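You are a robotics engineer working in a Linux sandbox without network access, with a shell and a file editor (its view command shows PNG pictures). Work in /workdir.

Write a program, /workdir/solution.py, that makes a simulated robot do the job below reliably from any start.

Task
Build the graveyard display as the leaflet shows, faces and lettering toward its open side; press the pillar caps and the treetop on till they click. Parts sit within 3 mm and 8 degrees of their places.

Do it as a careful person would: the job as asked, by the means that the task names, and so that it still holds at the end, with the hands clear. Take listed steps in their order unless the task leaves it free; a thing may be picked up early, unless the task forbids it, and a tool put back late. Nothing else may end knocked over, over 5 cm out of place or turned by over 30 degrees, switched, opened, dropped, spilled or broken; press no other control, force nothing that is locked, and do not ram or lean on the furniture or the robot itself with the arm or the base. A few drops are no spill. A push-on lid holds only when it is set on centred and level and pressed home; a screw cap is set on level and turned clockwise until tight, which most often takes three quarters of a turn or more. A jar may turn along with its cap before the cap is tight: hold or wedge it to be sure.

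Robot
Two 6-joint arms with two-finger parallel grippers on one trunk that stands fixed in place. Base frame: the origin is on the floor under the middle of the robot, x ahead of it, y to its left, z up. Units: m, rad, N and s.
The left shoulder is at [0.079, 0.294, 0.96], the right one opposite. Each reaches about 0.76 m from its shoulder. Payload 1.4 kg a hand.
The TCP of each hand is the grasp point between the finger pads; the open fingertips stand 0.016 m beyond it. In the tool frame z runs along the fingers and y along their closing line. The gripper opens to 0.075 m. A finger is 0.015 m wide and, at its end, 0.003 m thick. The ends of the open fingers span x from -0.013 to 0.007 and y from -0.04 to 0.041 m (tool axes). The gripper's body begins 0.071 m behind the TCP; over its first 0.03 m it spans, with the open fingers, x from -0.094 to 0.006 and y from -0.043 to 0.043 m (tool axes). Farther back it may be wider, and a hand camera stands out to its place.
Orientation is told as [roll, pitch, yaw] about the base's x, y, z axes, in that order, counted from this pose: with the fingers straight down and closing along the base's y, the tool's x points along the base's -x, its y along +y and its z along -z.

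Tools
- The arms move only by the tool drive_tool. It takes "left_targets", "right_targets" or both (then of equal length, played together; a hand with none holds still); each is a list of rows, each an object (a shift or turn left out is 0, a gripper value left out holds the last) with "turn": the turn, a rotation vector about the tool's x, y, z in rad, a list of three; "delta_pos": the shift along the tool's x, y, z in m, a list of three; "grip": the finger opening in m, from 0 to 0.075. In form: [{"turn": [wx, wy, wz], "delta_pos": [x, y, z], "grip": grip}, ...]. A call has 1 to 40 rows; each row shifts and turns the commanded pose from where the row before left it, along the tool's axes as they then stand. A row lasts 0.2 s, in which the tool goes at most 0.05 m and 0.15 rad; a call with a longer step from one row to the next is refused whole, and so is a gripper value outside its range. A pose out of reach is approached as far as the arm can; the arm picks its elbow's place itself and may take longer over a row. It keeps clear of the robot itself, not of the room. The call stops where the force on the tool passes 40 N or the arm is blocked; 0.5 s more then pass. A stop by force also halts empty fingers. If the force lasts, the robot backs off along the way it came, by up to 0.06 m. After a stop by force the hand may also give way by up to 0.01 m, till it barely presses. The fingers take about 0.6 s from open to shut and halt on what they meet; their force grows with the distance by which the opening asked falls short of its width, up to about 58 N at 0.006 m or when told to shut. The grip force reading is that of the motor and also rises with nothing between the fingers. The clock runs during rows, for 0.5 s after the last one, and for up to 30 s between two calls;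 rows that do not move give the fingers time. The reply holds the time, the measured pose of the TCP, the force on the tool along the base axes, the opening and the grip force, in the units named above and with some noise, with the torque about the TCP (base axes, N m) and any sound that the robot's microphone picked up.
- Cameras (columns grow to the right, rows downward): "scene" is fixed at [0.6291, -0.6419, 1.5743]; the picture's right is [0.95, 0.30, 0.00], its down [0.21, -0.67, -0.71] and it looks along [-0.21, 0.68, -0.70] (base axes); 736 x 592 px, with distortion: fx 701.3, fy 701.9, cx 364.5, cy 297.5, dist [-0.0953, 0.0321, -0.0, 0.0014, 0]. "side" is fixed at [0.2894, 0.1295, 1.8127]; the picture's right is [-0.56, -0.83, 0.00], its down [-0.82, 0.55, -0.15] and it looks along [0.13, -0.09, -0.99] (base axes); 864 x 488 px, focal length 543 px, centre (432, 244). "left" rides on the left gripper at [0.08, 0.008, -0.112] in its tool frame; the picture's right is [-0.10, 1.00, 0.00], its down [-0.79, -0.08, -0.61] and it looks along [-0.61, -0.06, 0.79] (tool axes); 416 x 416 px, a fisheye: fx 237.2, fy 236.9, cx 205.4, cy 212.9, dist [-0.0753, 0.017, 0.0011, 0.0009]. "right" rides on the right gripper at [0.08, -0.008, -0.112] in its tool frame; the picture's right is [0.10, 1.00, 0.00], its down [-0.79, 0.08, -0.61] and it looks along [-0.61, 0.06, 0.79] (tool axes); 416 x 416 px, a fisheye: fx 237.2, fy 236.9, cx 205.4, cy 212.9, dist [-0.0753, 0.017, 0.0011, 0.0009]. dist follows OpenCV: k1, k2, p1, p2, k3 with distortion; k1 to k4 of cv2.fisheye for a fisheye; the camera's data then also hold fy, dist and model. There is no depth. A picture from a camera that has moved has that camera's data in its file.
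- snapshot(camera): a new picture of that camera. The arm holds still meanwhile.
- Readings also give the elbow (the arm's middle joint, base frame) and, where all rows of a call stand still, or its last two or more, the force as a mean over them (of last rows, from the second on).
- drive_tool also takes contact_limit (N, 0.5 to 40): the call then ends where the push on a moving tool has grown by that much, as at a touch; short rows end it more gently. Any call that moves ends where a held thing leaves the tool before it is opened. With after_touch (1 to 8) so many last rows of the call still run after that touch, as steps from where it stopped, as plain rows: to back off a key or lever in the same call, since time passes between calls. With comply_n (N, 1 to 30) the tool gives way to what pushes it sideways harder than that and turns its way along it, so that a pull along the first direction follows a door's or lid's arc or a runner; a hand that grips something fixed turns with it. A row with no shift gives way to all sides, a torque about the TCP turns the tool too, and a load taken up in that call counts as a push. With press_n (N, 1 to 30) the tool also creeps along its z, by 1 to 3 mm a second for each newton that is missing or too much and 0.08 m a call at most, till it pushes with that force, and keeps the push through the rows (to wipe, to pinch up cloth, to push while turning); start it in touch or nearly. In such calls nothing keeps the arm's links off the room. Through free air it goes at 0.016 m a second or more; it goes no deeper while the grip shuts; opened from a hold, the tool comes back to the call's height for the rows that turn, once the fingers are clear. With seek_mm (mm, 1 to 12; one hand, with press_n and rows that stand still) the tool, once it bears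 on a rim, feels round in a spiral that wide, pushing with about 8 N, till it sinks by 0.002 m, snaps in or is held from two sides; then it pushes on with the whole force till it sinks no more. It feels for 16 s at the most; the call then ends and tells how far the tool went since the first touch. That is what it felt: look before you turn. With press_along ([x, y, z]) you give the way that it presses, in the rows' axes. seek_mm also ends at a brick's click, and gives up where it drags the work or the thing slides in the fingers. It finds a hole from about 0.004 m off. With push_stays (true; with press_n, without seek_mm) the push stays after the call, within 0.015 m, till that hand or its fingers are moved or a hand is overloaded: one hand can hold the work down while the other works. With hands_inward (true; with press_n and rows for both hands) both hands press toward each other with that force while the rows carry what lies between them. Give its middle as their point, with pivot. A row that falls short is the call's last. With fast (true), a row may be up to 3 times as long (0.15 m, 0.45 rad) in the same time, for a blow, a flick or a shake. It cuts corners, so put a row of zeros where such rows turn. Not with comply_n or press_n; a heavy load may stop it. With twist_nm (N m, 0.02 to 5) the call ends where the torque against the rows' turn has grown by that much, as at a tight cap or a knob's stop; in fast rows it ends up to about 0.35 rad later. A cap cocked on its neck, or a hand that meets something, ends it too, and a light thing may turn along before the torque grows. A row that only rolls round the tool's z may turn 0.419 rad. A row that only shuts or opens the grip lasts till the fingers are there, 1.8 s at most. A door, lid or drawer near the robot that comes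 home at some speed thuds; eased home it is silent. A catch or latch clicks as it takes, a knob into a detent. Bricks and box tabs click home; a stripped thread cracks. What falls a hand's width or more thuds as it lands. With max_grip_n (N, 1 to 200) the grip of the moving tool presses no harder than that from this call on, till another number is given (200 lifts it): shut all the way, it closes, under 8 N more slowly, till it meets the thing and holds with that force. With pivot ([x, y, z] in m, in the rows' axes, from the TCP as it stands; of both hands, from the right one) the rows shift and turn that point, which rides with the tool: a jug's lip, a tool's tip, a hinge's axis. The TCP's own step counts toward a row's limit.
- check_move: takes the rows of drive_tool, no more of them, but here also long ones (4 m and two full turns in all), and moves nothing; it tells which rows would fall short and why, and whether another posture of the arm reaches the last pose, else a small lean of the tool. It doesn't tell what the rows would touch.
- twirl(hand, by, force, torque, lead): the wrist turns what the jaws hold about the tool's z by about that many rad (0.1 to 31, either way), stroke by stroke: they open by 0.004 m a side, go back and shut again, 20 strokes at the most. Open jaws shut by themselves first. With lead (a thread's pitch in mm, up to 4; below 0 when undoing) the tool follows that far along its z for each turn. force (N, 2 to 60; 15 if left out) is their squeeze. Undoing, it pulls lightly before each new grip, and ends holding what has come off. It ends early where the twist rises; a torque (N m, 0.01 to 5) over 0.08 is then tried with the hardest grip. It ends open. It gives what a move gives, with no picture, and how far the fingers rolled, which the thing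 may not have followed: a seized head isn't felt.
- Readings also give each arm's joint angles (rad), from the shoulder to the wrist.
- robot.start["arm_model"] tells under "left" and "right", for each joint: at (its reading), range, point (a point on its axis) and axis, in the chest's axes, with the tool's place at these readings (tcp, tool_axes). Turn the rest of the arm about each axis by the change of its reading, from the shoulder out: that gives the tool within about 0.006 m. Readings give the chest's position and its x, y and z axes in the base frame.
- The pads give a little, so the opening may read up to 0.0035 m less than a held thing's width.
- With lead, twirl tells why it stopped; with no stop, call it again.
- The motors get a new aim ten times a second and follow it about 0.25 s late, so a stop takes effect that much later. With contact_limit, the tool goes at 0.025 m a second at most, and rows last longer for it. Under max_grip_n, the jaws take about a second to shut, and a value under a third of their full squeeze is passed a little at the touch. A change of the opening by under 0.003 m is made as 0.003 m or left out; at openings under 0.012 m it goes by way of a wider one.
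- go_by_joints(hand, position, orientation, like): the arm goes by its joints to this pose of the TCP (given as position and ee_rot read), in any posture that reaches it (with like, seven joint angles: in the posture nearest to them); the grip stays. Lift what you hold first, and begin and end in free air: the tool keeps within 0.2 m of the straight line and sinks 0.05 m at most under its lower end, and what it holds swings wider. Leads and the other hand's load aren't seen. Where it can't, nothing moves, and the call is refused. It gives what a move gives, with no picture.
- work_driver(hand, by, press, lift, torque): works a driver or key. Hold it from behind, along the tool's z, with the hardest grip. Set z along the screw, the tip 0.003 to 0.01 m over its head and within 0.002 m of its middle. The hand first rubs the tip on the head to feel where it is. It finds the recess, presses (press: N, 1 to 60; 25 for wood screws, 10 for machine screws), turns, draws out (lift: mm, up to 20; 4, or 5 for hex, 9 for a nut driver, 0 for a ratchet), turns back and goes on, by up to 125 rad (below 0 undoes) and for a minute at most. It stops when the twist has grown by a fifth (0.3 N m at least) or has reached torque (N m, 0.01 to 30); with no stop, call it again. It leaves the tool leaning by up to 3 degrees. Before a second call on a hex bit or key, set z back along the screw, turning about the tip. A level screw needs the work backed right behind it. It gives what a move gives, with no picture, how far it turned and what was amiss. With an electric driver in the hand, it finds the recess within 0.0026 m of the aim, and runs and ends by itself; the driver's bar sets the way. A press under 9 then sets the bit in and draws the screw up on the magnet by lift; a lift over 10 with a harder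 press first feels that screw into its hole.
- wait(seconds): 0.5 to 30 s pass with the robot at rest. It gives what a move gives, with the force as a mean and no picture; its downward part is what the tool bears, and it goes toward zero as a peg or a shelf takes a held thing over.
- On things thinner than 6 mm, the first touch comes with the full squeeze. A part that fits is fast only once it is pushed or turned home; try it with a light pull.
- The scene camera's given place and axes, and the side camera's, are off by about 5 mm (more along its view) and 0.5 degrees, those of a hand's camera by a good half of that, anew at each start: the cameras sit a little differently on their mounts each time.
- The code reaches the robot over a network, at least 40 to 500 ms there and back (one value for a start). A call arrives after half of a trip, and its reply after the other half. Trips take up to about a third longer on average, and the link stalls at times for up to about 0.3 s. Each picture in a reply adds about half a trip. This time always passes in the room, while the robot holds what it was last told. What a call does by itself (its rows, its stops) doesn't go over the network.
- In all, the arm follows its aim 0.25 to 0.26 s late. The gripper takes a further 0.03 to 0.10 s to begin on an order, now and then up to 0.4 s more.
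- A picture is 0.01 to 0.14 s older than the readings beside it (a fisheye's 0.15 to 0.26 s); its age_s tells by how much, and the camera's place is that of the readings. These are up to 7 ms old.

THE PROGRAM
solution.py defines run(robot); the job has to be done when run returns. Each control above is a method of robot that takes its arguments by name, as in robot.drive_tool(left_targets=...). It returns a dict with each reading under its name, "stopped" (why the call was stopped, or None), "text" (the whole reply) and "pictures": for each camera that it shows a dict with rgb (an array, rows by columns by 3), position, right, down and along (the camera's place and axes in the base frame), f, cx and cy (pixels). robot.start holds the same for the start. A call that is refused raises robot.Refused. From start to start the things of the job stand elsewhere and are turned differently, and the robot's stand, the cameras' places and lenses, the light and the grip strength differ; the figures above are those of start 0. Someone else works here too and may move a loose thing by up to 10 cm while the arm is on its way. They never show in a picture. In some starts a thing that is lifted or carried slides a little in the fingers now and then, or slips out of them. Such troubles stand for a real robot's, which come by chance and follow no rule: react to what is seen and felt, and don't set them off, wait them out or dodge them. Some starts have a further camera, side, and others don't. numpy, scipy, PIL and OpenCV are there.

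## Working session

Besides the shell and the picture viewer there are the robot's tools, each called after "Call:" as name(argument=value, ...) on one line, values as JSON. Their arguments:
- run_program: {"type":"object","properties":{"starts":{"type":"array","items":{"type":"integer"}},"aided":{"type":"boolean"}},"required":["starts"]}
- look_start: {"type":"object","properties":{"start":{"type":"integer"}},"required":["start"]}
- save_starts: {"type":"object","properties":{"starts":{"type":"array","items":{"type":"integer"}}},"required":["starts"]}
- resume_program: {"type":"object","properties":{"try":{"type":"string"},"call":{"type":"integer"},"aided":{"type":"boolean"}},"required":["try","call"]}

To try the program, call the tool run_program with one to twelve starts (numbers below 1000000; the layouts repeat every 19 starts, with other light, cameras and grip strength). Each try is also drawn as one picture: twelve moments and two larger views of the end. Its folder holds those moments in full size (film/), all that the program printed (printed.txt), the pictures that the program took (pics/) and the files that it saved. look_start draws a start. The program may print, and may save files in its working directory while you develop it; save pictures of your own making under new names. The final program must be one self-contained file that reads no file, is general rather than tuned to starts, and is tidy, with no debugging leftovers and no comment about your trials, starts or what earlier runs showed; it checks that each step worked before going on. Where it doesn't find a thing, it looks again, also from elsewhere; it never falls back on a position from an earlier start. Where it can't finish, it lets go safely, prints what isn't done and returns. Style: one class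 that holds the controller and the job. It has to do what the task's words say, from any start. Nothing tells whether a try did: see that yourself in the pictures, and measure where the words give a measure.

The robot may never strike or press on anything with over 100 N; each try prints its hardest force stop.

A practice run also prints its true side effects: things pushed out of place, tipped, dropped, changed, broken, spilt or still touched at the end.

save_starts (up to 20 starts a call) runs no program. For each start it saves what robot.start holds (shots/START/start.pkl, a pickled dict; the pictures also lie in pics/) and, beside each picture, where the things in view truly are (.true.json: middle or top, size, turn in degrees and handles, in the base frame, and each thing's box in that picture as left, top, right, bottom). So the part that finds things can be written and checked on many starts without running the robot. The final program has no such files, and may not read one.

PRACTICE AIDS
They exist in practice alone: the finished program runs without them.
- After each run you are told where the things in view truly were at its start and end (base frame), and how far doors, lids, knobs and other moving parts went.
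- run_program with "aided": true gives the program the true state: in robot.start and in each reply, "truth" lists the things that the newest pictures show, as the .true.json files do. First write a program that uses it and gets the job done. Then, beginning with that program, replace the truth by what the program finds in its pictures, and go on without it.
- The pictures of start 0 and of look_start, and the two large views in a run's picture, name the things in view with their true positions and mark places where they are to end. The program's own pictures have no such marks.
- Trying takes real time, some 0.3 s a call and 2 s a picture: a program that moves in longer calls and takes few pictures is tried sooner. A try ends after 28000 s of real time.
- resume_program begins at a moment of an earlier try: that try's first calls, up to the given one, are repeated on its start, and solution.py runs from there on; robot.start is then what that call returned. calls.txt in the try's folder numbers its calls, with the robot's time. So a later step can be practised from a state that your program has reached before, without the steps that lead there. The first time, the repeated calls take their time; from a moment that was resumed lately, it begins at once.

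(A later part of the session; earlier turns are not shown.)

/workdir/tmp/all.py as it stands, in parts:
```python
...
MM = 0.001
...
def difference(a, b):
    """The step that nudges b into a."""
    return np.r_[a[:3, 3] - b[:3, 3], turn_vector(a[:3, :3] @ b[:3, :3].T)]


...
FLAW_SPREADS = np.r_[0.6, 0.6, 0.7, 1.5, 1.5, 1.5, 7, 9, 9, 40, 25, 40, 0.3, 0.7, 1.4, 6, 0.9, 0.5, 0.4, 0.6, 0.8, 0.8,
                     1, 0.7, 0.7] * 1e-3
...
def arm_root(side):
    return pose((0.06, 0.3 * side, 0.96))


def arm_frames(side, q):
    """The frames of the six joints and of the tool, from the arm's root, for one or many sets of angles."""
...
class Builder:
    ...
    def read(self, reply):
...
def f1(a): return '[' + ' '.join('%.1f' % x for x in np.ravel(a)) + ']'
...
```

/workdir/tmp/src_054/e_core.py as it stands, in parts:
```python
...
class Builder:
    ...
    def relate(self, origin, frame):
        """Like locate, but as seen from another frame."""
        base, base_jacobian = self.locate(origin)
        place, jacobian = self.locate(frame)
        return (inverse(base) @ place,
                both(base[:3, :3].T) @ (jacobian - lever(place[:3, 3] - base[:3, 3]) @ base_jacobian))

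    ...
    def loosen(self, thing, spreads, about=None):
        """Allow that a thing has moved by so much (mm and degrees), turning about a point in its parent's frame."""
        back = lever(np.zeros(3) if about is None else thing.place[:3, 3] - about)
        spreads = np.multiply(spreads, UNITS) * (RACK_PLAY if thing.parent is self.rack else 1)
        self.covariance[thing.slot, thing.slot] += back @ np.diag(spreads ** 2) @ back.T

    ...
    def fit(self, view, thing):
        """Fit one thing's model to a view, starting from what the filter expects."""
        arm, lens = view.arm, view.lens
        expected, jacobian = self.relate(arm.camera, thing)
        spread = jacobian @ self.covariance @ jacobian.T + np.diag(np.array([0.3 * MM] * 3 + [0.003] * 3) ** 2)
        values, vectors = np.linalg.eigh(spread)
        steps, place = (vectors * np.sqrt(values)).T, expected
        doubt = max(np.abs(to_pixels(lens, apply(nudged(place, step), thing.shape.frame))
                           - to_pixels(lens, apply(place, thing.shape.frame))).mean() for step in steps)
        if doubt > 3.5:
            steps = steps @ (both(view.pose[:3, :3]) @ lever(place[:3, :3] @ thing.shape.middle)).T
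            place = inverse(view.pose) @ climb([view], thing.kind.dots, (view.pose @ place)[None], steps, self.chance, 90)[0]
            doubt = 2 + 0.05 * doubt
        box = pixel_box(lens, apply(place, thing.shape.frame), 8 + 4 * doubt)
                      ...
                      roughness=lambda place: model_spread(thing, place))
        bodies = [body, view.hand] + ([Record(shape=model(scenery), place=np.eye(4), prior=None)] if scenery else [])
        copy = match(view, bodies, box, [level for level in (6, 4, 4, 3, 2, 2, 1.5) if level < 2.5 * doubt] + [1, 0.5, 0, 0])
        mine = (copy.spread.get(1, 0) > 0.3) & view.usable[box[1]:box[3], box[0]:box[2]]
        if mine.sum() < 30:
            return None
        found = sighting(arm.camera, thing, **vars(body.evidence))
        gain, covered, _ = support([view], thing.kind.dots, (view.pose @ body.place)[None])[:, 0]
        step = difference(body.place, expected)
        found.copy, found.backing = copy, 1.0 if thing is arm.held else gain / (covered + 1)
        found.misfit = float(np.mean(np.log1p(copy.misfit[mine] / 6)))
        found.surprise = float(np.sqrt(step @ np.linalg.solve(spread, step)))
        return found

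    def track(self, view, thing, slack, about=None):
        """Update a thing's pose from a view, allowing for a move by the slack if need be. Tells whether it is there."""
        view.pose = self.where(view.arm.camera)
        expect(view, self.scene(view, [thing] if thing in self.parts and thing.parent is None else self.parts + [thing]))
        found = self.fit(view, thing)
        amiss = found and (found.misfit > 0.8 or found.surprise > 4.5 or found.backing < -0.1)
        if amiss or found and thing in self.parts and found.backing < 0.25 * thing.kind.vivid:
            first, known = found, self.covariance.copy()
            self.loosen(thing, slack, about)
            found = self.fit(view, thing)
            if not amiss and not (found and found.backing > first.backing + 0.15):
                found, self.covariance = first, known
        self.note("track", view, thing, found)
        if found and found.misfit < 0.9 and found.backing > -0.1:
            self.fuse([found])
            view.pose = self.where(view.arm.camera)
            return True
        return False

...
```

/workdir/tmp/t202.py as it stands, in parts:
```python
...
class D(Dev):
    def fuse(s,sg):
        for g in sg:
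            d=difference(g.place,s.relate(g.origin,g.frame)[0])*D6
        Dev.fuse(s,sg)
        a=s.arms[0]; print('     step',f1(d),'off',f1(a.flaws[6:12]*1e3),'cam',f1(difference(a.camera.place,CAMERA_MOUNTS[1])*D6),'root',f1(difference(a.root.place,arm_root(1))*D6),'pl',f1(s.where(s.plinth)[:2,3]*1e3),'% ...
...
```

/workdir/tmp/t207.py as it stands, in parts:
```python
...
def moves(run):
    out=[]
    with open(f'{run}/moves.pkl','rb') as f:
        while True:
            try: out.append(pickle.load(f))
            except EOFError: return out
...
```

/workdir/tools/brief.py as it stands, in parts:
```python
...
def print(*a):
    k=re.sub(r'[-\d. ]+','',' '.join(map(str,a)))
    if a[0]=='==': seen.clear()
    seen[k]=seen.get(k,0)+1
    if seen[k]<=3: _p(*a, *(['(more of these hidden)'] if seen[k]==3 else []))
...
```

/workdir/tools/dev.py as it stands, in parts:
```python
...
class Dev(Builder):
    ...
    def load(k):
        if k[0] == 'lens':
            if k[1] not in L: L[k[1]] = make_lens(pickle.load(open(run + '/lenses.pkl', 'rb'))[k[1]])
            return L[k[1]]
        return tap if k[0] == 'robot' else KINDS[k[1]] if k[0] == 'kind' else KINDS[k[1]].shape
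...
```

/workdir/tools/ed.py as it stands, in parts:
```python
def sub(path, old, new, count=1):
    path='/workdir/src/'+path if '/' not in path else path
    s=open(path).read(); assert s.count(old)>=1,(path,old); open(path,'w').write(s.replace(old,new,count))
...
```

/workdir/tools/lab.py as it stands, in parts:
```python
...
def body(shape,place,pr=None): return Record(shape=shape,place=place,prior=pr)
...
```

```bash
cd /workdir; sed -n '430,445p' runs/054_start209/calls.txt | cut -c1-260; cat tools/dev.py | head -120; python - <<'E'
import pickle
m=pickle.load(open('/workdir/runs/054_start209/moves.pkl','rb'))
print(type(m),len(m)); print(m[-1] if isinstance(m,list) else None)
E
```

```text
430 831.3 s drive_tool
431 831.6 s snapshot
432 833.0 s drive_tool
433 835.4 s drive_tool
434 837.9 s drive_tool
435 839.5 s drive_tool
436 841.1 s drive_tool
437 842.7 s drive_tool
438 844.4 s drive_tool
439 846.0 s drive_tool
440 847.6 s drive_tool
441 849.8 s drive_tool
442 851.4 s wait
443 853.0 s drive_tool
444 855.8 s drive_tool
445 855.9 s snapshot


# ======================= dev harness
import pickle, os, time, resource
np.set_printoptions(precision=2, suppress=True, linewidth=200)
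T0, LIMIT = time.time(), 4500
D6 = np.array([1e3] * 3 + [1 / DEG] * 3)
def extra(r): return [l for l in r['text'].split('\n') if not (l.startswith(('left_', 'right_', 'chest', 't:', 'drive_tool t', 'wait t', 'go_by_joints t', 'stops so far')) or 'joints allow' in l)]
def show(im, s=4, g=0.7):
    im = (255 * (np.clip(im, 0, 255) / 255.) ** g).astype(np.uint8)[::-1, ::-1, ::-1]
    return cv2.resize(im, None, fx=s, fy=s, interpolation=cv2.INTER_CUBIC if s >= 1 else cv2.INTER_AREA)
def trio(v, c, s=3):
    b = c.box; return np.hstack([show(v.image[b[1]:b[3], b[0]:b[2]], s), show(c.painting, s), show(128 + 3 * c.error * v.usable[b[1]:b[3], b[0]:b[2], None], s, 1)])
class Tap:
    def __init__(s, robot): s.r = robot; s.start = robot.start; s.Refused = robot.Refused; s.n = 0; s.truth = robot.start.get('truth'); s.t = 0; s.pic = None
    def __getattr__(s, name):
        f = getattr(s.r, name)
        def g(**k):
            r = f(**k); s.n += 1; s.t = r.get('t', s.t)
            if r.get('truth'): s.truth = r['truth']
            if name == 'snapshot': s.pic = r['pictures'][k['camera']]
            return r
        return g
NAMES = {'plinth': 'plinth', 'yellow': 'yellow pumpkin', 'orange': 'orange pumpkin', 'mound': 'mound', 'cross': 'cross', 'headstone': 'headstone', 'doll': 'doll', 'ghost': 'ghost', 'trunk': 'trunk', 'pillar': 'pillar', 'fence': 'fence'}
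def truths(T):
    T = T['things'] if isinstance(T, dict) else T
    return [([v for k, v in NAMES.items() if k in t['name']][0], pose([*t['centre'][:2], t['centre'][2] - t['size'][2] / 2], rot_z(t['yaw'] * DEG))) for t in T]
MIDS = {'yellow pumpkin': (0, 0, .012), 'orange pumpkin': (0, 0, .0145), 'doll': (0, -.0025, .0225), 'ghost': (0, 0, .0195)}
def f1(a): return '[' + ' '.join('%.1f' % x for x in np.ravel(a)) + ']'
class Dev(Builder):
    pics = True
    def __init__(s, robot): Builder.__init__(s, Tap(robot))
    def follow(s, arm, path, rest=0, free=True, **o):
        a0, c0 = arm.angles.copy(), arm.command.copy(); s.sent = []
        r = Builder.follow(s, arm, path, rest, free, **o)
        with open('moves.pkl', 'ab') as f: pickle.dump(dict(n=s.robot.n, side=arm.side, a0=a0, c0=c0, path=np.array(path), sent=np.array(s.sent), a1=arm.angles.copy(), c1=arm.command.copy(), rest=rest, free=free, lags=arm.lags.copy(), force=arm.force, held=bool(arm.held)), f)
        s.sent = []
        return r
    def send(s, arm, commands, grip=None, **o): s.sent = getattr(s, 'sent', []) + list(commands); return Builder.send(s, arm, commands, grip, **o)
    def put(s, k, T, sp): t = [t for t in s.all(k) if t.lost][0]; s.reset(t, None, T, sp); t.faced = True; return t
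    def from_truth(s):
        for k, T in truths(s.robot.truth):
            T[2, 3] = TABLE + (.004 if k in ('fence', 'cross', 'trunk') else 0)
            if k == 'doll': T = T @ pose((0, .0025, 0))
            s.put(k, T, [2, 2, .1, .06, .06, 1] if k != 'plinth' else [1, 1, .01, .01, .01, .6])
        f = s.all('fence'); P = np.mean([t.place for t in f], 0); P = pose([*P[:2, 3], TABLE], f[0].place[:3, :3] @ rot_z(np.pi * (f[0].place[1, 0] > 0))); s.put('rack', P, [2, 2, .1, .06, .06, 1])
        s.put('stand', P @ pose((.3885, .003, 0)), [2, 2, .1, .06, .06, 1]); s.put('leaflet', P @ pose((.19, .105, 0)), [1] * 6)
    def all(s, k): return [t for t in s.things if t.kind.name == k]
    def say(s, *a): print(s.robot.n, *a)
    def bearing(s, arm, p): d = np.asarray(p)[:2] - arm_root(arm.side)[:2, 3]; return np.arctan2(d[1], d[0])

    def note(s, what, *a):
        if what == 'track':
            v, t, f = a
            s.say(' ', t.kind.name, f'q{f.misfit:.2f} s{f.surprise:.1f} b{f.backing:.2f}' if f else 'none', s.err(t), *(['held', f1(t.place[:3, 3] * 1e3)] if t is v.arm.held else []))
            if f and s.pics: b = f.copy.box; cv2.imwrite(f'{s.robot.n:03d}_{t.kind.name.split()[0]}.png', trio(v, f.copy, min(3, 300 / max(b[2] - b[0], b[3] - b[1]))))
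        elif what == 'reply':
            e = extra(a[0])
            if e or a[0]['stopped']: s.say('  !', a[0]['stopped'], e)
        elif what == 'lag':
            if a[1] > 25: s.say('  lag', f1(a[0] * 1e3), 's%.0f' % a[1])
        elif what == 'opinion': s.say('  opinion', a[0].kind.name, f'q{a[1].misfit:.2f} s{a[1].surprise:.1f} b{a[1].backing:.2f}', f1(a[2]))
        elif what == 'gap': s.say('GAP', a[0].kind.name, f1(s.where(a[0])[:3, 3] * 1e3), f'{a[1]:.0f}/{a[2]:.0f}')
        elif what == 'landed': s.say('  landed', f1(a[0] * D6), f1(a[1].force))
        elif what == 'grip': s.say(f'  grip {a[0].gap*1e3:.1f} of {a[1].width*1e3:.1f}, {a[0].squeeze} N')
        elif what in ('try', 'down', 'hover'): s.say(' ', what, f1(a[0] * 1e3 - [0, 0, a[2].depth * 1e3 * (what != 'down')]), 'aside', f1(a[1][:2] * 1e3), 'F', a[3].force[2])
        elif what == 'placed':
            d = difference(s.relate(s.plinth, a[0])[0], a[1].place) * D6; d[5] = wrap(d[5], 360 / a[0].kind.turns); s.say('PLACED', a[1].name, f1(d), *a[2:])
        elif what == 'found': s.say('FOUND', a[0].kind.name, f1(s.where(a[0])[:3, 3] * 1e3), 'up', f1(s.where(a[0])[2, :3]), 'yaw %.0f' % (yaw_of(s.where(a[0])) / DEG), f1(a[1]), s.err(a[0]))
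        elif what == 'plan':
            t, name, m = a
            s.say(f'PLAN t{s.robot.t:.0f} cpu{time.process_time():.0f}', name + ('' if t.kind.name in name else ':' + t.kind.name), f1(s.where(t)[:2, 3] * 1e3), *([m.arm.name, f'cost {m.cost:.1f} DUMP {f1(m.tool[:3,3]*1e3)}' if not hasattr(m, 'grasp') else f'cost {m.cost:.1f} to {m.seat.name if m.seat else f1((m.tool@inverse(m.held))[:2,3]*1e3)} tilts {180-lean_of(s.where(t) @ m.grasp)/DEG:.0f} {180-lean_of(m.tool)/DEG:.0f} w{m.width*1e3:.0f} z{apply(m.held,m.spot)[2]*1e3:.0f} lean {m.leaning}'] if m else ['NONE']))
        elif what == 'keep':
            s.keep(a[0])
            if time.time() - T0 > LIMIT: raise KeyboardInterrupt
        elif what == 'trouble': s.say('TROUBLE', a[0] if type(a[0]) is RuntimeError else 'BUG ' + __import__('traceback').format_exc(-4))
        else: s.say(what.upper() if what in ('trouble', 'drag', 'faced', 'audit') else '  ' + what, *[f1(x) if isinstance(x, np.ndarray) else '%.2f' % x if isinstance(x, float) else x for x in a])
    def err(s, t):
        T = s.robot.truth; T = T['things'] if isinstance(T, dict) else T or []
        C = [np.array(x['centre']) for x in T if t.kind.name.split()[0] in x['name']]; P = [np.array(x['centre']) for x in T if 'plinth' in x['name']]
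        if P: s.true_plinth = P[0]
        if not C or not hasattr(s, 'true_plinth') or t is s.plinth: return ''
        c = apply(s.where(t), MIDS.get(t.kind.name, t.shape.middle)) - apply(s.where(s.plinth), [0, 0, .0135]) + s.true_plinth + [0, 0, .0005]
        return 'err' + f1((c - min(C, key=lambda x: norm(x - c))) * 1e3)
    def keep(s, tag):
        shared = {id(s.robot): ('robot', 0), **{id(k): ('kind', n) for n, k in KINDS.items()}, **{id(k.shape): ('shape', n) for n, k in KINDS.items()}, **{id(a.lens): ('lens', a.name) for a in s.arms}}
        with open(f'state_{s.robot.n:04d}.pkl', 'wb') as f:
            P = pickle.Pickler(f); P.persistent_id = lambda o: shared.get(id(o)); P.dump((s.robot.n, s.__dict__))
def restored(cls, robot, path):
    s = cls.__new__(cls); U = pickle.Unpickler(open(path, 'rb')); run = os.path.dirname(path); tap = Tap(robot); L = {}
    def load(k):
        if k[0] == 'lens':
            if k[1] not in L: L[k[1]] = make_lens(pickle.load(open(run + '/lenses.pkl', 'rb'))[k[1]])
            return L[k[1]]
        return tap if k[0] == 'robot' else KINDS[k[1]] if k[0] == 'kind' else KINDS[k[1]].shape
    U.persistent_load = load; tap.n, d = U.load(); s.doubtful = False; s.__dict__.update(d)
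    for a in s.arms:
        if not hasattr(a, 'aim'): a.lags, a.doubt, a.surprise = LAG_MEANS.copy(), np.diag(np.r_[np.zeros(6), LAG_SPREADS] ** 2), 0; s.rebase(a, a.command, 4)
    if robot.start.get('t'): __import__('shutil').copy(run + '/lenses.pkl', 'lenses.pkl')
    return s
def begin(robot):
    pickle.dump({c: robot.start['pictures'][c] for c in ('left', 'right')}, open('lenses.pkl', 'wb')); return Dev(robot)
<class 'dict'> 13
None
```

```bash
cd /workdir; cat tools/off.py; cat > tmp/t211.py <<'E'
exec(open('/workdir/tools/off.py').read())
import sys
run=sys.argv[1]; a,b=int(sys.argv[2]),int(sys.argv[3])
f=open(f'/workdir/runs/{run}/moves.pkl','rb')
while True:
    try: m=pickle.load(f)
    except EOFError: break
    if a<=m['n']<=b:
        t0=arm_root(m['side'])@arm_frames(m['side'],m['a0'])[6]; t1=arm_root(m['side'])@arm_frames(m['side'],m['a1'])[6]
        print(m['n'],f1(t0[:3,3]*1e3),'->',f1(t1[:3,3]*1e3),m['a0'],m['a1'],m['force'])
E
python tmp/t211.py 054_start209 430 446; sed -n 86,112p src/b_things.py; sed -n 125,232p src/b_things.py
```

```text
# offline: exec(open('tools/off.py').read()); s=load('034_start1')
import os,glob,sys
os.environ['OPENBLAS_NUM_THREADS']='1'
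exec(compile(''.join(open(f).read() for f in sorted(glob.glob('/workdir/src/[a-y]_*.py'))+['/workdir/tools/dev.py']),'/workdir/tmp/all.py','exec'))
open('/workdir/tmp/all.py','w').write(''.join(open(f).read() for f in sorted(glob.glob('/workdir/src/[a-y]_*.py'))+['/workdir/tools/dev.py']))
class NoRobot:
    start={}
    class Refused(Exception): pass
def load(run,n=None):
    fs=sorted(glob.glob(f'/workdir/runs/{run}/state_*.pkl')); f=fs[-1] if n is None else [x for x in fs if int(x[-8:-4])<=n][-1]
    print(f); return restored(Dev,NoRobot(),f)
import json
class Replay:
    """Gives the recorded pictures of a run by call number."""
    start={}
    class Refused(Exception): pass
    def __init__(s,run):
        d='/workdir/runs/'+run; snaps=[int(l.split()[0]) for l in open(d+'/calls.txt') if 'snapshot' in l]
        fs=[f for f in sorted(glob.glob(d+'/pics/*.png'),key=lambda f:int(f.split('/')[-1].split('_')[0]) if f.split('/')[-1][0].isdigit() else 0) if '/000_' not in f and '_end' not in f]
        s.files=dict(zip(snaps[-len(fs):],fs)); s.at=0
    def snapshot(s,camera):
        f=s.files[s.at]; p=json.load(open(f[:-4]+'.json')); p['rgb']=cv2.imread(f)[...,::-1]; s.last=p
        if 'centre' in p: p['cx'],p['cy']=p['centre']
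        return {'pictures':{camera:p}}
def shot(s,R,arm,n):
    s.robot.r=R; R.at=n; s.robot.n=n-1; return s.snapshot(arm)
def shot2(s,R,n):
    R.at=n; name='left' if 'left' in R.files[n] else 'right'; arm=s.arms[name=='right']; p=R.snapshot(name)['pictures'][name]
    arm.position=(inverse(arm_root(arm.side)) @ given_pose(p) @ inverse(CAMERA_MOUNTS[arm.side]))[:3,3]; arm.gap=.075; arm.way=np.zeros(6); s.wander(arm,.3); return shot(s,R,arm,n)
def true_of(st,word):
    T=json.load(open(glob.glob(f'/workdir/shots/{st}/pics/*scene.true.json')[0])); T=T['things'] if isinstance(T,dict) else T
    return [t for t in T if word in t['name']]
430 [432.0 95.8 856.1] -> [620.1 278.4 830.8] [0.46 0.74 1.29 1.03 1.58 0.5 ] [-0.    0.98  1.    0.86  1.18 -1.53] [-1.94 -0.65  0.21]
432 [620.2 278.4 830.7] -> [618.5 275.8 830.2] [-0.    0.99  0.99  0.86  1.18 -1.53] [ 0.01  0.93  1.1   0.77  1.21 -1.55] [ 2.4  0.4 -0.6]
433 [618.5 275.8 830.2] -> [632.7 261.6 789.0] [ 0.01  0.93  1.1   0.77  1.21 -1.55] [ 0.03  1.11  0.93  0.8   1.18 -1.5 ] [-1.8 -0.3 -0.2]
443 [656.2 259.5 823.2] -> [656.3 259.3 848.7] [ 0.03  1.08  0.86  0.79  1.18 -1.5 ] [ 0.03  1.06  0.81  0.85  1.17 -1.5 ] [ 1.1 -0.2 -1.5]
444 [656.3 259.3 848.7] -> [645.2 240.5 831.5] [ 0.03  1.06  0.81  0.85  1.17 -1.5 ] [ 0.07  0.92  1.18  0.6   1.23 -1.92] [ 3.12  0.   -0.29]
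446 [645.0 240.3 831.1] -> [629.6 255.8 852.4] [ 0.07  0.92  1.18  0.61  1.23 -1.92] [0.09 0.81 1.32 0.33 1.72 0.39] [ 2.2  -0.09 -0.11]


def fence_shape():
    solids = [solid(block(s * 59.7, 0, 5.6, 3.6, 0, 44), "iron") for s in (-1, 1)]
    solids += [solid(block(0, 0, 123, 4, low, high), "iron") for low, high in ((4, 8), (30, 33.3))]
    for x in np.arange(-5, 6) * 9.83:
        solids += [solid(block(x, 0, 1.9, 1.9, 4, 39.2), "iron"),
                   solid(block(x, 0, 3.9, 1.9, 39, 39.2) + [(x, 0, 44)], "iron")]
    return model(solids)


def rack_shape():
    slots = [solid(block(0, k * 38.2, 128, 5.6, 4, 30), "bare") for k in (-1, 0, 1)]
    return model([solid(block(0, 0, 142.6, 107.4, 0, 14.6), "wood", slots)])


def stand_shape():
    slots = [block(-51.9, 0, 31.4, 11, 4, 30), block(7.5, 0, 14, 9, 4, 30), lathe([(8.7, 4), (8.7, 30)], 61.8, 0, 14)]
    return model([solid(block(0, 0, 156, 40, 0, 13), "wood", [solid(slot, "bare") for slot in slots])])


def leaflet_shape(x=0.0, y=0.0):
    """A leaning card on its easel, from the middle of its foot."""
    card = [(x + i * 210, y + j + 99 * k, 280 * k) for i in (-1, 1) for j in (0, 3) for k in (0, 1)]
    return model([solid(card, "paper"), solid(block(x, y + 68, 420, 130, 0, 3) + card[1::2], "other")])


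        return [(x, y, z) for x in (6.3, far) for y in (inner, outer)]

    def slab(x0, x1, y0, y1, z0, z1):
        return [(x, y, z) for x in (x0, x1) for y in (y0, y1) for z in (z0, z1)]

    def finger(points, s):
        return solid([(x, side * s * (gap / MM / 2 + y), z) for x, y, z in points], "hand")

    solids = []
    knuckle = section(-4.3, 5.3, -20.9, 0.6)
    for s, upper in ((1, section(-51.3, 24, -59.5, 3.2) + section(-70.7, 24.5, -75.5, 4.2)),
                     (-1, section(-55.1, 25.8, -62.6, 3.4) + section(-62.7, 25.3, -68.9, 3.8))):
        solids += [finger(section(15.5, 2.75, -4.8, 0.4) + section(9.3, 4.5, -10.9, 0.5) + knuckle, s),
                   finger(knuckle + upper, s)]
    return model(solids + [finger(slab(7, -12, -34.6, 5, -64.5, -70.7), 1), finger(slab(7, -12, -34.6, -6, -70.7, -78), 1),
                           finger(slab(-80, 0, 4, 24.5, -70.7, -66.7), 1)])


PALM = model([solid(block(-40, 0, 96, 92, -99, -73), "hand"), solid(lathe([(33, -95), (33, -170)], -44, 0, 12), "hand")])


BEAM = model([solid(block(60, 0, 270, 900, 815, 900), "hand"), solid(lathe([(45, 900), (45, 1900)], 10, 0, 8), "hand")])
BENCH = bench_shape()
FURNITURE = model(bench_shape().solids[1:])
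OPEN_TABLE = model([solid(block(700, 0, 1000, 2000, 710, 740), "table")])
TABLE = 0.74
ROUND = 24
X, Y, Z = np.eye(3)


def make_kind(name, shape, turns, pinches=(), rests=(), rights=0, bulk=None, rough=0.2, vivid=1.0, face=(), tips=()):
    """turns: in how many yaws it looks the same. pinches: middle, yaw of the closing line (None for any) and width.

    rests: what points up when it lies on the table. rights: from what lean, in degrees, it falls upright.
    rough: by how many mm the model is off. vivid: how well its paints stand out from the table.
    face: marks that tell its front, as dark spots, plain spots beside them, their normal and their contrast.
    tips: pinches at its very top, for the pads' lower edges when the arm is stretched out level."""
    rests = [np.array(up) / norm(up) for up in (Z, *rests)]
    return Record(name=name, shape=shape, turns=turns, pinches=pinches, rights=rights, bulk=bulk or shape, grasps=None,
                  rough=rough * MM, vivid=vivid, face=face, tips=tips, rests=rests, usual=rests[name == "treetop"],
                  points=skin(bulk or shape, 0.006),
                  dots=dotted(shape, 240 if shape.radius < 0.06 else 900))


def upright_pinches(heights, yaw, width):
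    return [((0, 0, z), yaw, width) for z in heights]


KINDS = {kind.name: kind for kind in [
    make_kind("plinth", plinth_shape(), 1, [((*(a + b) / 2, 24), np.arctan2(*(b - a)[::-1]) / DEG, norm(b - a) + 5.4)
                                            for a, b in zip(PEGS, PEGS[1:])], rough=0.08),
    make_kind("rack", rack_shape(), 2), make_kind("stand", stand_shape(), 1), make_kind("leaflet", leaflet_shape(), 1),
    make_kind("yellow pumpkin", pumpkin_shape("yellow", (7.5, 9.8, 11.3, 11.2, 9.2, 5), 18.3, 23.6), ROUND,
              upright_pinches([8], None, 23), [X, (1, 0, -1)], 20, rough=0.4),
    make_kind("orange pumpkin", pumpkin_shape("orange", (8, 12.3, 14.7, 14.6, 12, 5), 23.5, 28.8), ROUND,
              upright_pinches([11], None, 30), [X, (1, 0, -1)], 20, rough=0.4),
    make_kind("mound", mound_shape(), 2, upright_pinches([10, 19.5], 0, 24) + upright_pinches([10, 19.5], 90, 32),
              [X, Y, -Z], 20, rough=0.3),
    make_kind("cross", cross_shape(), 2, upright_pinches([26, 41, 51], 90, 8) + upright_pinches([26, 53], 0, 12)
              + [((0, y, 41.5), 0, 28) for y in (0, -3, 3)], [Y], tips=[((0, 0, 53.5), 0, 12), ((0, 0, 53.5), 90, 8)]),
    make_kind("headstone", headstone_shape(), 1, upright_pinches([28, 42], 90, 10) + upright_pinches([22], 0, 30)
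              + [((0, y, 34), 0, 30) for y in (0, -3, 3)],
              [X, -X, Y, -Y], face=[([(x, -5, z) for x in np.arange(-9, 10, 1.5) for z in (38.5, 41, 43.5)],
                                     [(x, -5, z) for x in np.arange(-8, 9, 2) for z in (21, 24, 47.5)], -Y, 0.16)]),
    make_kind("doll", doll_shape(), 1, upright_pinches([15.5], None, 22), [X, -X, -Y, (0, 1, 0.2)],
              bulk=model([solid(lathe([(11.5, 0), (11.5, 20), (10, 38), (5, 45)], sides=16), "dress"),
                          solid(block(0, -10, 21, 16, 0, 7), "white")]), rough=0.5, vivid=0.5),
    make_kind("ghost", ghost_shape(), 1, upright_pinches([12, 20], None, 22), [X, -X, Y, -Y], rough=0.4,
              face=[([(x, y, z)], [(0.9 * x, 0.9 * y, z + 4.5), (x, y, z - 4.5), (x - 3.8, y + 1, z), (x + 3.8, y + 1, z)],
                     np.array([x, y, 2]) / norm([x, y, 2]), 0.6)
                    for x, y, z in ((-3.85, -8.9, 28.9), (3.85, -8.9, 28.9), (0, -10.3, 21.9))]),
    make_kind("trunk", trunk_shape(), ROUND, upright_pinches([26, 40, 54], None, 14), [X],
              tips=[((0, 0, 57.5), None, 12.3), ((0, 0, 64.5), None, 5.6)]),
    make_kind("pillar", pillar_shape(), 4, upright_pinches([24, 37, 49], 0, 18), [X],
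              tips=[((0, 0, 53.5), 0, 18), ((0, 0, 53.5), 45, 25)]),
    make_kind("fence", fence_shape(), 2, [((x, 0, 39), 90, 4) for x in (0, -30, 30)], [Y],
              bulk=model([solid(block(0, 0, 125, 4, 0, 44), "iron")]), rough=0.12),
    make_kind("cap", cap_shape(), ROUND, upright_pinches([7], None, 23.4), [X, (0.9, 0, -0.42)], 30),
    make_kind("treetop", treetop_shape(), 1, upright_pinches([6], None, 17),
              [(-0.06, -0.99, 0.1), (0.89, 0.44, 0.1), (-0.8, 0.6, 0.1)], rough=0.4)]}


def make_seat(name, kind, x, y, z, depth, yaw=0, on=(), base="plinth"):
    """A place for a part on a base: how deep the part goes in, and the seats whose parts carry it."""
    return Record(name=name, kind=KINDS[kind], place=pose(np.array([x, y, z]) * MM, rot_z(yaw * DEG)),
                  depth=depth * MM, on=on, base=base, clicks=kind in ("cap", "treetop"))


CORNERS = {"back left": (-68, 68), "back right": (68, 68), "front left": (-68, -68), "front right": (68, -68)}
SEATS = [make_seat(kind, kind, x, y, z, 12 if z == 4 else 11) for kind, x, y, z in (
    ("yellow pumpkin", -36, -42, 16), ("orange pumpkin", 42, -6, 16), ("mound", 4, 4, 4), ("cross", 42, 38, 4),
    ("headstone", 4, 38, 4), ("doll", 6, -46, 16), ("ghost", -38, -2, 16), ("trunk", -36, 36, 4))]
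SEATS += [make_seat(corner + " pillar", "pillar", x, y, 4, 12) for corner, (x, y) in CORNERS.items()]
SEATS += [make_seat("back fence", "fence", 0, 68, 16, 45.5, 0, ("back left pillar", "back right pillar")),
          make_seat("left fence", "fence", -68, 0, 16, 45.5, 90, ("front left pillar", "back left pillar")),
          make_seat("right fence", "fence", 68, 0, 16, 45.5, 90, ("front right pillar", "back right pillar"))]
SEATS += [make_seat(corner + " cap", "cap", x, y, 61.5, 7.2, 0, (corner + " pillar",)) for corner, (x, y) in CORNERS.items()]
SEATS += [make_seat("treetop", "treetop", -36, 36, 65.4, 9.6, 0, ("trunk",))]

SLOTS = [make_seat(f"slot {k + 2}", "fence", 0, k * 38.2, 4, 10.6, base="rack") for k in (-1, 0, 1)]
SLOTS += [make_seat(kind + " slot", kind, x, 0, 4, 9, base="stand") for kind, x in (("headstone", -51.9), ("cross", 7.5), ("trunk", 61.8))]

SEAT_DOUBT = np.array([1, 1, 1.5, 2.5, 2.5, 4])
RACK_PLAY = np.array([1.5, 0.5, 0, 2, 0, 0.2])
STAND_ON_BENCH = pose((0.3885, 0.003, 0))
LANDMARKS = dotted(model([solid(block(215, -85, 680, 330, -1, 0), "table"), BENCH.solids[2]] + KINDS["rack"].shape.solids
                         + moved(KINDS["stand"].shape.solids, STAND_ON_BENCH)), 2400)
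LEAFLET_FOOT = dotted(model([solid([(i * 210, j + 35 * k, 99 * k) for i in (-1, 1) for j in (0, 1) for k in (0, 1)], "paper")]), 1500)
```

```bash
cd /workdir; cat src/d_arms.py | sed -n 1,115p; grep -n "def sighting" -A8 src/*.py; cat tmp/t202.py; cat tools/sv.py
```

```text
# ---------------------------------------------------------------- the arms

JOINT_LOW = np.array([-2.583, -1.536, 0.035, -1.536, 0.035, -2.059])
JOINT_HIGH = np.array([3.019, 2.059, 3.054, 1.536, 3.107, 2.059])
JOINT_READINGS = [0, 1, 3, 4, 5, 6]
JOINT_LAG = np.array([4.3, 18.0, 9.0, 10.5, 8.8, 7.6]) * 1e-3
JOINT_PLAY = np.array([2.7, 1.5, 1.5, 1.5, 1.5, 1.5]) * 1e-3
AIM_NOISE = np.diag(np.repeat([0.5 * MM, 0.0025], 3) ** 2)
UPPER_ARM, FOREARM, ELBOW_BEND = 0.264, np.hypot(0.245, 0.06), np.arctan2(0.06, 0.245)
WRIST_TO_TOOL = np.array([0.044, 0, 0.1664])
LINKS = np.array([pose(offset) for offset in ((0, 0, 0), (0.02, 0, 0), (0, 0, UPPER_ARM), (-0.06, 0, 0.245),
                                              (0, 0, 0.074), (0, 0, 0), WRIST_TO_TOOL)])
JOINT_AXES = np.array([2, 1, 1, 1, 0, 2])
JOINT_STIFFNESS = np.array([80.0, 80.0, 75.0, 10.0, 10.0, 10.0])
LINK_MASSES = [(1, (0, 0, 0.13), 1.2), (2, (-0.05, 0, 0.12), 0.9), (3, (0, 0, 0.06), 0.4), (4, (0, 0, 0.03), 0.35),
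               (5, (0.005, 0, 0.07), 0.7)]
CAMERA_MOUNTS = {1: pose((0.08, 0.008, -0.1116), turn((-0.4950, -0.5468, 1.6012))),
                 -1: pose((0.08, -0.008, -0.1116), turn((-0.5330, -0.4824, 1.4158)))}
DOWNWARD = np.diag([-1.0, 1.0, -1.0])

# What lies between a joint's reading and its true angle, in mrad, as mean and spread: wander with the
# posture, offset, sag per N m, play against the last motion, and play taken up by the wrist's weight.
FLAW_MEANS = np.r_[np.zeros(12), 0.74, 0, 5, 6, -2.7, -0.8, -0.1, -0.4, -1.2, -0.8, 2.2, 0.9, 0.7] * 1e-3
FLAW_SPREADS = np.r_[0.6, 0.6, 0.7, 1.5, 1.5, 1.5, 7, 9, 9, 40, 25, 40, 0.3, 0.7, 1.4, 6, 0.9, 0.5, 0.4, 0.6, 0.8, 0.8,
                     1, 0.7, 0.7] * 1e-3

# How far a joint trails its command, in mrad: friction at no load and per N m, and sag per N m of the three pitch joints.
FRICTION = np.array([(4.3, 4.5, 3.5, 10.3, 8.3, 7.6), (0, 1.32, 1.1, 0.5, 4, 0)]) * 1e-3
LAG_MEANS = np.r_[np.ones(6), -0.3e-3, -0.55e-3, -2e-3]
LAG_SPREADS = np.r_[np.full(6, 0.13), 0.2e-3, 0.4e-3, 3e-3]


def arm_root(side):
    return pose((0.06, 0.3 * side, 0.96))


def arm_frames(side, q):
    """The frames of the six joints and of the tool, from the arm's root, for one or many sets of angles."""
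    angles = (np.asarray(q) - [0, 0, 0, 0, np.pi / 2, 0]) * [-side, 1, 1, 1, -side, -side]
    frames = np.broadcast_to(LINKS, angles.shape[:-1] + LINKS.shape).copy()
    joints, i, j = np.arange(6), (JOINT_AXES + 1) % 3, (JOINT_AXES + 2) % 3
    frames[..., joints, i, i] = frames[..., joints, j, j] = np.cos(angles)
    frames[..., joints, j, i], frames[..., joints, i, j] = np.sin(angles), -np.sin(angles)
    for k in range(1, 7):
        frames[..., k, :, :] = frames[..., k - 1, :, :] @ frames[..., k, :, :]
    return frames


def joint_axes(side, frames):
    return np.array([-side * UP, frames[1, :3, 1], frames[2, :3, 1], frames[3, :3, 1], -side * frames[4, :3, 0],
                     -side * frames[5, :3, 2]])


def arm_jacobian(side, frames):
    axes = joint_axes(side, frames)
    return np.vstack([np.cross(axes, frames[6, :3, 3] - frames[:6, :3, 3]).T, axes.T])


def solve_arm(side, tools):
    """Joint angles for tool poses given from the arm's root, and how much the stretched arm has to spare."""
    turns = tools[..., :3, :3]
    wrist = tools[..., :3, 3] - turns @ WRIST_TO_TOOL
    bearing = np.arctan2(wrist[..., 1], wrist[..., 0])
    c, s = np.cos(bearing)[..., None], np.sin(bearing)[..., None]
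    ahead, across = c * turns[..., 0, :] + s * turns[..., 1, :], c * turns[..., 1, :] - s * turns[..., 0, :]
    swing = np.arcsin(np.clip(-across[..., 2], -1, 1))
    pitch = np.arctan2(ahead[..., 2], turns[..., 2, 2]) % (2 * np.pi)
    roll = np.arctan2(across[..., 0], across[..., 1])
    x = np.hypot(wrist[..., 0], wrist[..., 1]) - 0.02 - 0.074 * np.sin(pitch)
    y = wrist[..., 2] - 0.074 * np.cos(pitch)
    span = np.hypot(x, y)
    bend = np.arccos(np.clip((span ** 2 - UPPER_ARM ** 2 - FOREARM ** 2) / (2 * UPPER_ARM * FOREARM), -1, 1))
    shoulder = np.arctan2(x, y) - np.arctan2(FOREARM * np.sin(bend), UPPER_ARM + FOREARM * np.cos(bend))
    q = np.stack([-side * bearing, shoulder, bend + ELBOW_BEND, pitch - shoulder - bend - ELBOW_BEND,
                  np.pi / 2 - side * swing, -side * roll], -1)
    return q, UPPER_ARM + FOREARM - span


def joint_loads(side, q):
    frames = arm_frames(side, q)
    moments = np.zeros((6, 3))
    for link, centre, mass in LINK_MASSES:
        moments[:link + 1] += 9.81 * mass * (apply(frames[link], centre) - frames[:link + 1, :3, 3])
    axes = joint_axes(side, frames)
    return moments[:, 0] * axes[:, 1] - moments[:, 1] * axes[:, 0]


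def flaw_table(side, q, way):
    """The matrix that turns an arm's flaws into errors of its joint angles."""
    load = joint_loads(side, q)
    return np.hstack([np.eye(6), np.eye(6), np.diag(load)[:, 1:5], np.diag(way), np.diag(np.tanh(load / 0.03))[:, 3:]])


def lag_table(side, q, way):
    """The matrix that turns an arm's lags into the lead that each joint's command needs."""
    load = joint_loads(side, q)
    return np.hstack([np.diag(way * (FRICTION[0] + FRICTION[1] * np.abs(load))), np.diag(load)[:, 1:4]])


def hand_turn(bearing, tilt):
    """A hand that points down, then is tilted so that its fingers reach out toward the bearing."""
    return rot_z(bearing) @ rot_y(-tilt) @ DOWNWARD


def lever(offset):
    """The matrix that carries a nudge about one point over to a point this far from it."""
    out = np.eye(6)
    out[:3, 3:] = -skew(offset)
    return out


def both(rotation):
    return np.kron(np.eye(2), rotation)


src/c_vision.py:279:def sighting(origin, frame, place, information, pull=np.zeros(6)):
src/c_vision.py-280-    """Evidence on a frame's pose as seen from origin, taken at a pose near the true one."""
src/c_vision.py-281-    return Record(origin=origin, frame=frame, place=place, information=information, pull=pull)
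src/c_vision.py-282-
src/c_vision.py-283-
exec(open('/workdir/tools/sv.py').read())
os.chdir('/workdir/tmp/out')
class D(Dev):
    def fuse(s,sg):
        for g in sg:
            d=difference(g.place,s.relate(g.origin,g.frame)[0])*D6
        Dev.fuse(s,sg)
        a=s.arms[0]; print('     step',f1(d),'off',f1(a.flaws[6:12]*1e3),'cam',f1(difference(a.camera.place,CAMERA_MOUNTS[1])*D6),'root',f1(difference(a.root.place,arm_root(1))*D6),'pl',f1(s.where(s.plinth)[:2,3]*1e3),'%.1f'%(yaw_of(s.where(s.plinth))/DEG))
run='054_start204'
s=restored(D,NoRobot(),f'/workdir/runs/{run}/state_0000.pkl'); s.pics=False; R=Replay(run)
for k,n in enumerate((4,6,8,10,12,14)):
    v=shot2(s,R,n); print(n,v.arm.angles)
    if k==0:
        s.study_hand(v); s.watch_plinth(v); s.find_bench(v); s.observe(v,False); s.find_leaflet([v])
    else: s.observe(v)
# survey replay: exec(open('/workdir/tools/sv.py').read()); s,views=replay('047_start123')
exec(open('/workdir/tools/off.py').read())
def replay(run,quiet=True,cls=None):
    s=load(run,0) if not quiet else restored(cls or Dev,NoRobot(),f'/workdir/runs/{run}/state_0000.pkl'); s.pics=False; R=Replay(run)
    if quiet: s.note=lambda *a:None
    end=sorted(int(f[-8:-4]) for f in glob.glob(f'/workdir/runs/{run}/state_*'))[1]
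    views=[]; last=None
    for n in sorted(k for k in R.files if k<=end):
        v=shot2(s,R,n)
        if v.arm is not last:
            s.study_hand(v)
            if not (s.watch_plinth(v) and (not s.rack.lost or s.find_bench(v))): print('overview failed',n); continue
            views.append(s.observe(v,False)); s.find_leaflet(views); last=v.arm
        else: views.append(s.observe(v))
    s.find_leaflet(views)
    return s,views
```

```bash
cd /workdir; PYTHONPATH=tools python - <<'E'
from ed import *
sub('src/e_core.py','''        expected, jacobian = self.relate(arm.camera, thing)
        spread = jacobian @ self.covariance @ jacobian.T + np.diag(np.array([0.3 * MM] * 3 + [0.003] * 3) ** 2)
        values''','''        expected, spread = self.foresee(arm.camera, thing)
        values''')
sub('src/e_core.py','''        step = difference(body.place, expected)
        found.copy''','''        found.copy''')
sub('src/e_core.py','''        found.surprise = float(np.sqrt(step @ np.linalg.solve(spread, step)))
        return found
''','''        found.surprise = self.surprise(found)
        return found

    def foresee(self, camera, thing):
        """The pose in which a camera should see a thing, and its spread."""
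        expected, jacobian = self.relate(camera, thing)
        return expected, jacobian @ self.covariance @ jacobian.T + np.diag(np.array([0.3 * MM] * 3 + [0.003] * 3) ** 2)

    def surprise(self, found):
        """By how many spreads a sighting is off what the filter expects."""
        expected, spread = self.foresee(found.origin, found.frame)
        step = difference(found.place, expected)
        return float(np.sqrt(step @ np.linalg.solve(spread, step)))

    def account_for(self, found, slack, about):
        """Put a surprising sighting down to a longer move of the thing or, failing that, to a passing flaw of the arm."""
        if found.surprise > 4.5:
            self.loosen(found.frame, np.multiply(slack, found.surprise), about)
        wandering = found.origin.parent.slot.start + np.arange(6)
        for times in (1, 2, 4, 8, 16, 32):
            if self.surprise(found) > 4.5:
                self.covariance[wandering, wandering] += (times * FLAW_SPREADS[:6]) ** 2
''')
sub('src/e_core.py','''            self.fuse([found])
            view.pose''','''            self.account_for(found, slack, about)
            self.fuse([found])
            view.pose''')
E
python tmp/t202.py 2>&1 | cut -c1-220; cat tmp/t200.py
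```

```text
4 [ 0.73 -0.05  1.89  0.87  1.69  0.27]
     step [2.2 -3.3 2.5 0.1 0.2 0.1] off [0.0 -0.0 -0.0 0.0 0.0 0.0] cam [-0.6 -1.9 -3.8 0.2 -0.1 0.0] root [0.0 0.0 0.0 0.0 -0.6 0.0] pl [0.0 0.0] 0.0
4   plinth q0.12 s1.7 b0.87 
     step [-1.5 -8.9 16.1 1.6 -1.7 -0.9] off [0.0 -2.0 -1.3 -21.0 24.9 -16.6] cam [-0.6 -1.9 -3.7 0.2 -0.2 0.0] root [-0.0 0.0 0.1 0.0 -0.8 -0.0] pl [636.5 60.6] -84.2
4   bench [648.2 259.4 740.0] -89.49 6254.47 27519.33
4 FOUND fence [648.2 259.4 744.0] up [0.0 0.0 1.0] yaw -89 [70.3 448.7 314.7] 
4   rack q0.50 s2.5 b0.20 
     step [8.3 -1.1 -0.3 0.4 0.5 -0.6] off [3.2 -2.7 -0.1 -23.5 21.0 -23.4] cam [-0.5 -1.9 -3.7 0.2 -0.2 0.0] root [-0.2 -0.1 -0.5 0.1 -0.8 -0.0] pl [635.5 55.7] -84.8
4 FOUND trunk [655.2 -190.8 744.0] up [0.0 0.0 1.0] yaw -89 [85.5 108.1 103.7] 
4 FOUND cross [654.7 -136.5 744.0] up [0.0 0.0 1.0] yaw -89 [55.8 146.5 94.8] 
6 [0.27 0.82 1.23 0.6  1.47 0.13]
6   plinth q0.07 s1.0 b0.84 
     step [-0.0 1.2 -0.1 -0.2 0.1 -0.2] off [3.6 -4.1 -1.4 -22.8 23.3 -23.4] cam [-0.6 -1.9 -3.8 0.2 -0.1 0.0] root [-0.2 -0.1 -0.2 0.1 -0.7 -0.0] pl [635.6 56.0] -84.7
6 FOUND fence [615.0 261.8 744.0] up [0.0 0.0 1.0] yaw -89 [1273.2 2047.2 1759.7] 
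6 FOUND fence [691.4 262.7 744.0] up [0.0 0.0 1.0] yaw -89 [953.0 1286.5 1206.7] 
6   rack q0.21 s0.7 b0.27 
     step [0.1 -0.1 -0.2 -0.0 -0.1 0.1] off [3.8 -3.9 -2.4 -22.6 23.2 -22.0] cam [-0.6 -2.0 -3.8 0.2 -0.1 0.0] root [-0.2 -0.1 -0.1 0.2 -0.7 -0.0] pl [635.9 56.0] -84.6
6   stand q0.16 s1.3 b0.47 
     step [1.7 2.6 5.4 -0.1 0.0 -0.2] off [5.0 -4.9 -2.0 -21.6 23.3 -23.4] cam [-0.6 -2.0 -3.8 0.2 -0.1 0.0] root [-0.4 -0.1 -0.3 0.2 -0.7 -0.0] pl [635.0 55.4] -84.7
8 [0.37 0.95 1.11 0.87 1.2  1.19]
8   plinth q0.42 s12.0 b0.49 
     step [9.9 6.4 11.7 -0.7 3.7 -2.5] off [4.7 -5.6 -2.0 -21.4 24.3 -25.6] cam [-0.6 -1.9 -3.8 0.2 -0.1 0.0] root [-0.4 -0.1 -0.8 0.1 -0.6 -0.0] pl [655.5 59.7] -81.2
8   stand q0.22 s11.4 b0.57 
     step [-25.3 4.2 -1.2 0.4 -2.7 -1.0] off [4.7 -5.2 -1.9 -21.9 24.4 -25.4] cam [-0.6 -1.9 -3.8 0.2 -0.1 0.0] root [-0.4 -0.0 -0.8 0.1 -0.7 -0.0] pl [655.5 60.8] -81.3
10 [ 0.15  0.54  1.65  0.59  1.62 -0.53]
10   plinth q0.57 s12.9 b0.77 
     step [-22.2 -19.1 -12.0 -2.5 -14.8 8.5] off [4.8 -4.6 -1.3 -24.6 22.6 -23.3] cam [-0.7 -2.1 -3.8 0.1 -0.1 0.0] root [-0.4 -0.0 -0.6 0.1 -0.7 -0.0] pl [652.6 56.1] -98.3
10   rack q1.30 s6.1 b0.01 
12 [ 0.2   0.96  0.89  1.02  1.54 -0.84]
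12   plinth q0.62 s20.2 b0.45 
     step [-18.2 -9.2 4.0 0.5 -10.4 5.6] off [4.7 -4.3 -1.0 -25.6 22.0 -23.2] cam [-0.7 -2.2 -3.9 0.1 -0.1 0.0] root [-0.4 -0.0 -0.6 0.1 -0.7 -0.0] pl [667.9 37.5] -109.9
12   rack q1.27 s9.7 b0.00 
12 GAP fence [614.7 261.0 744.0] -1957/2085
14 [0.75 0.93 1.06 0.81 1.6  1.41]
14   plinth q0.54 s10.2 b0.73 
     step [43.2 3.4 -6.7 -6.5 13.8 -11.9] off [4.3 -5.9 -1.4 -17.5 29.8 -31.8] cam [-0.4 -2.0 -3.7 0.3 -0.2 0.1] root [-0.3 -0.1 -2.8 -0.4 -0.7 -0.0] pl [645.4 74.9] -89.1
14   stand q1.30 s5.3 b-0.29 
exec(open('/workdir/tools/sv.py').read())
os.chdir('/workdir/tmp/out')
for run in sys.argv[1:]:
    t0=time.process_time()
    s,views=replay(run); log=[]
    for k,latest in enumerate((views, views[len(views)//2:])):
        for thing, share in s.discover(latest, False):
            if thing.parent is None and share < 0.6: s.lose(thing); log.append((k,'weak',thing.kind.name,round(share,2)))
            elif k: log.append((k,'ok',thing.kind.name,round(share,2)))
    if any(t.lost for t in s.parts): log+=[(2,t.kind.name,round(sh,2)) for t,sh in s.discover(views,True)]
    ref=restored(Dev,NoRobot(),sorted(glob.glob(f'/workdir/runs/{run}/state_*.pkl'))[1])
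    diff=[]
    for t in s.parts:
        if t.lost: diff.append((t.kind.name,'LOST')); continue
        d=min([norm(apply(s.relate(s.rack,t)[0],t.shape.middle)-apply(ref.relate(ref.rack,u)[0],t.shape.middle)) for u in ref.parts if u.kind.name==t.kind.name and not u.lost]+[9])
        if d>.006: diff.append((t.kind.name,round(d*1e3),f1(apply(s.where(t),t.shape.middle)*1e3)))
    paper=[make_obstacle(s.leaflet.shape,s.where(s.leaflet))]
    near=min((clearance(carried(s.where(t)[None],t.kind.points),np.zeros(len(t.kind.points)),paper,.2)[0],t.kind.name) for t in s.parts if not t.lost)
    print(run,log,'DIFF',diff,'near leaflet %.0f %s'%(near[0]*1e3,near[1]),'cpu %.0f'%(time.process_time()-t0),flush=True)
```

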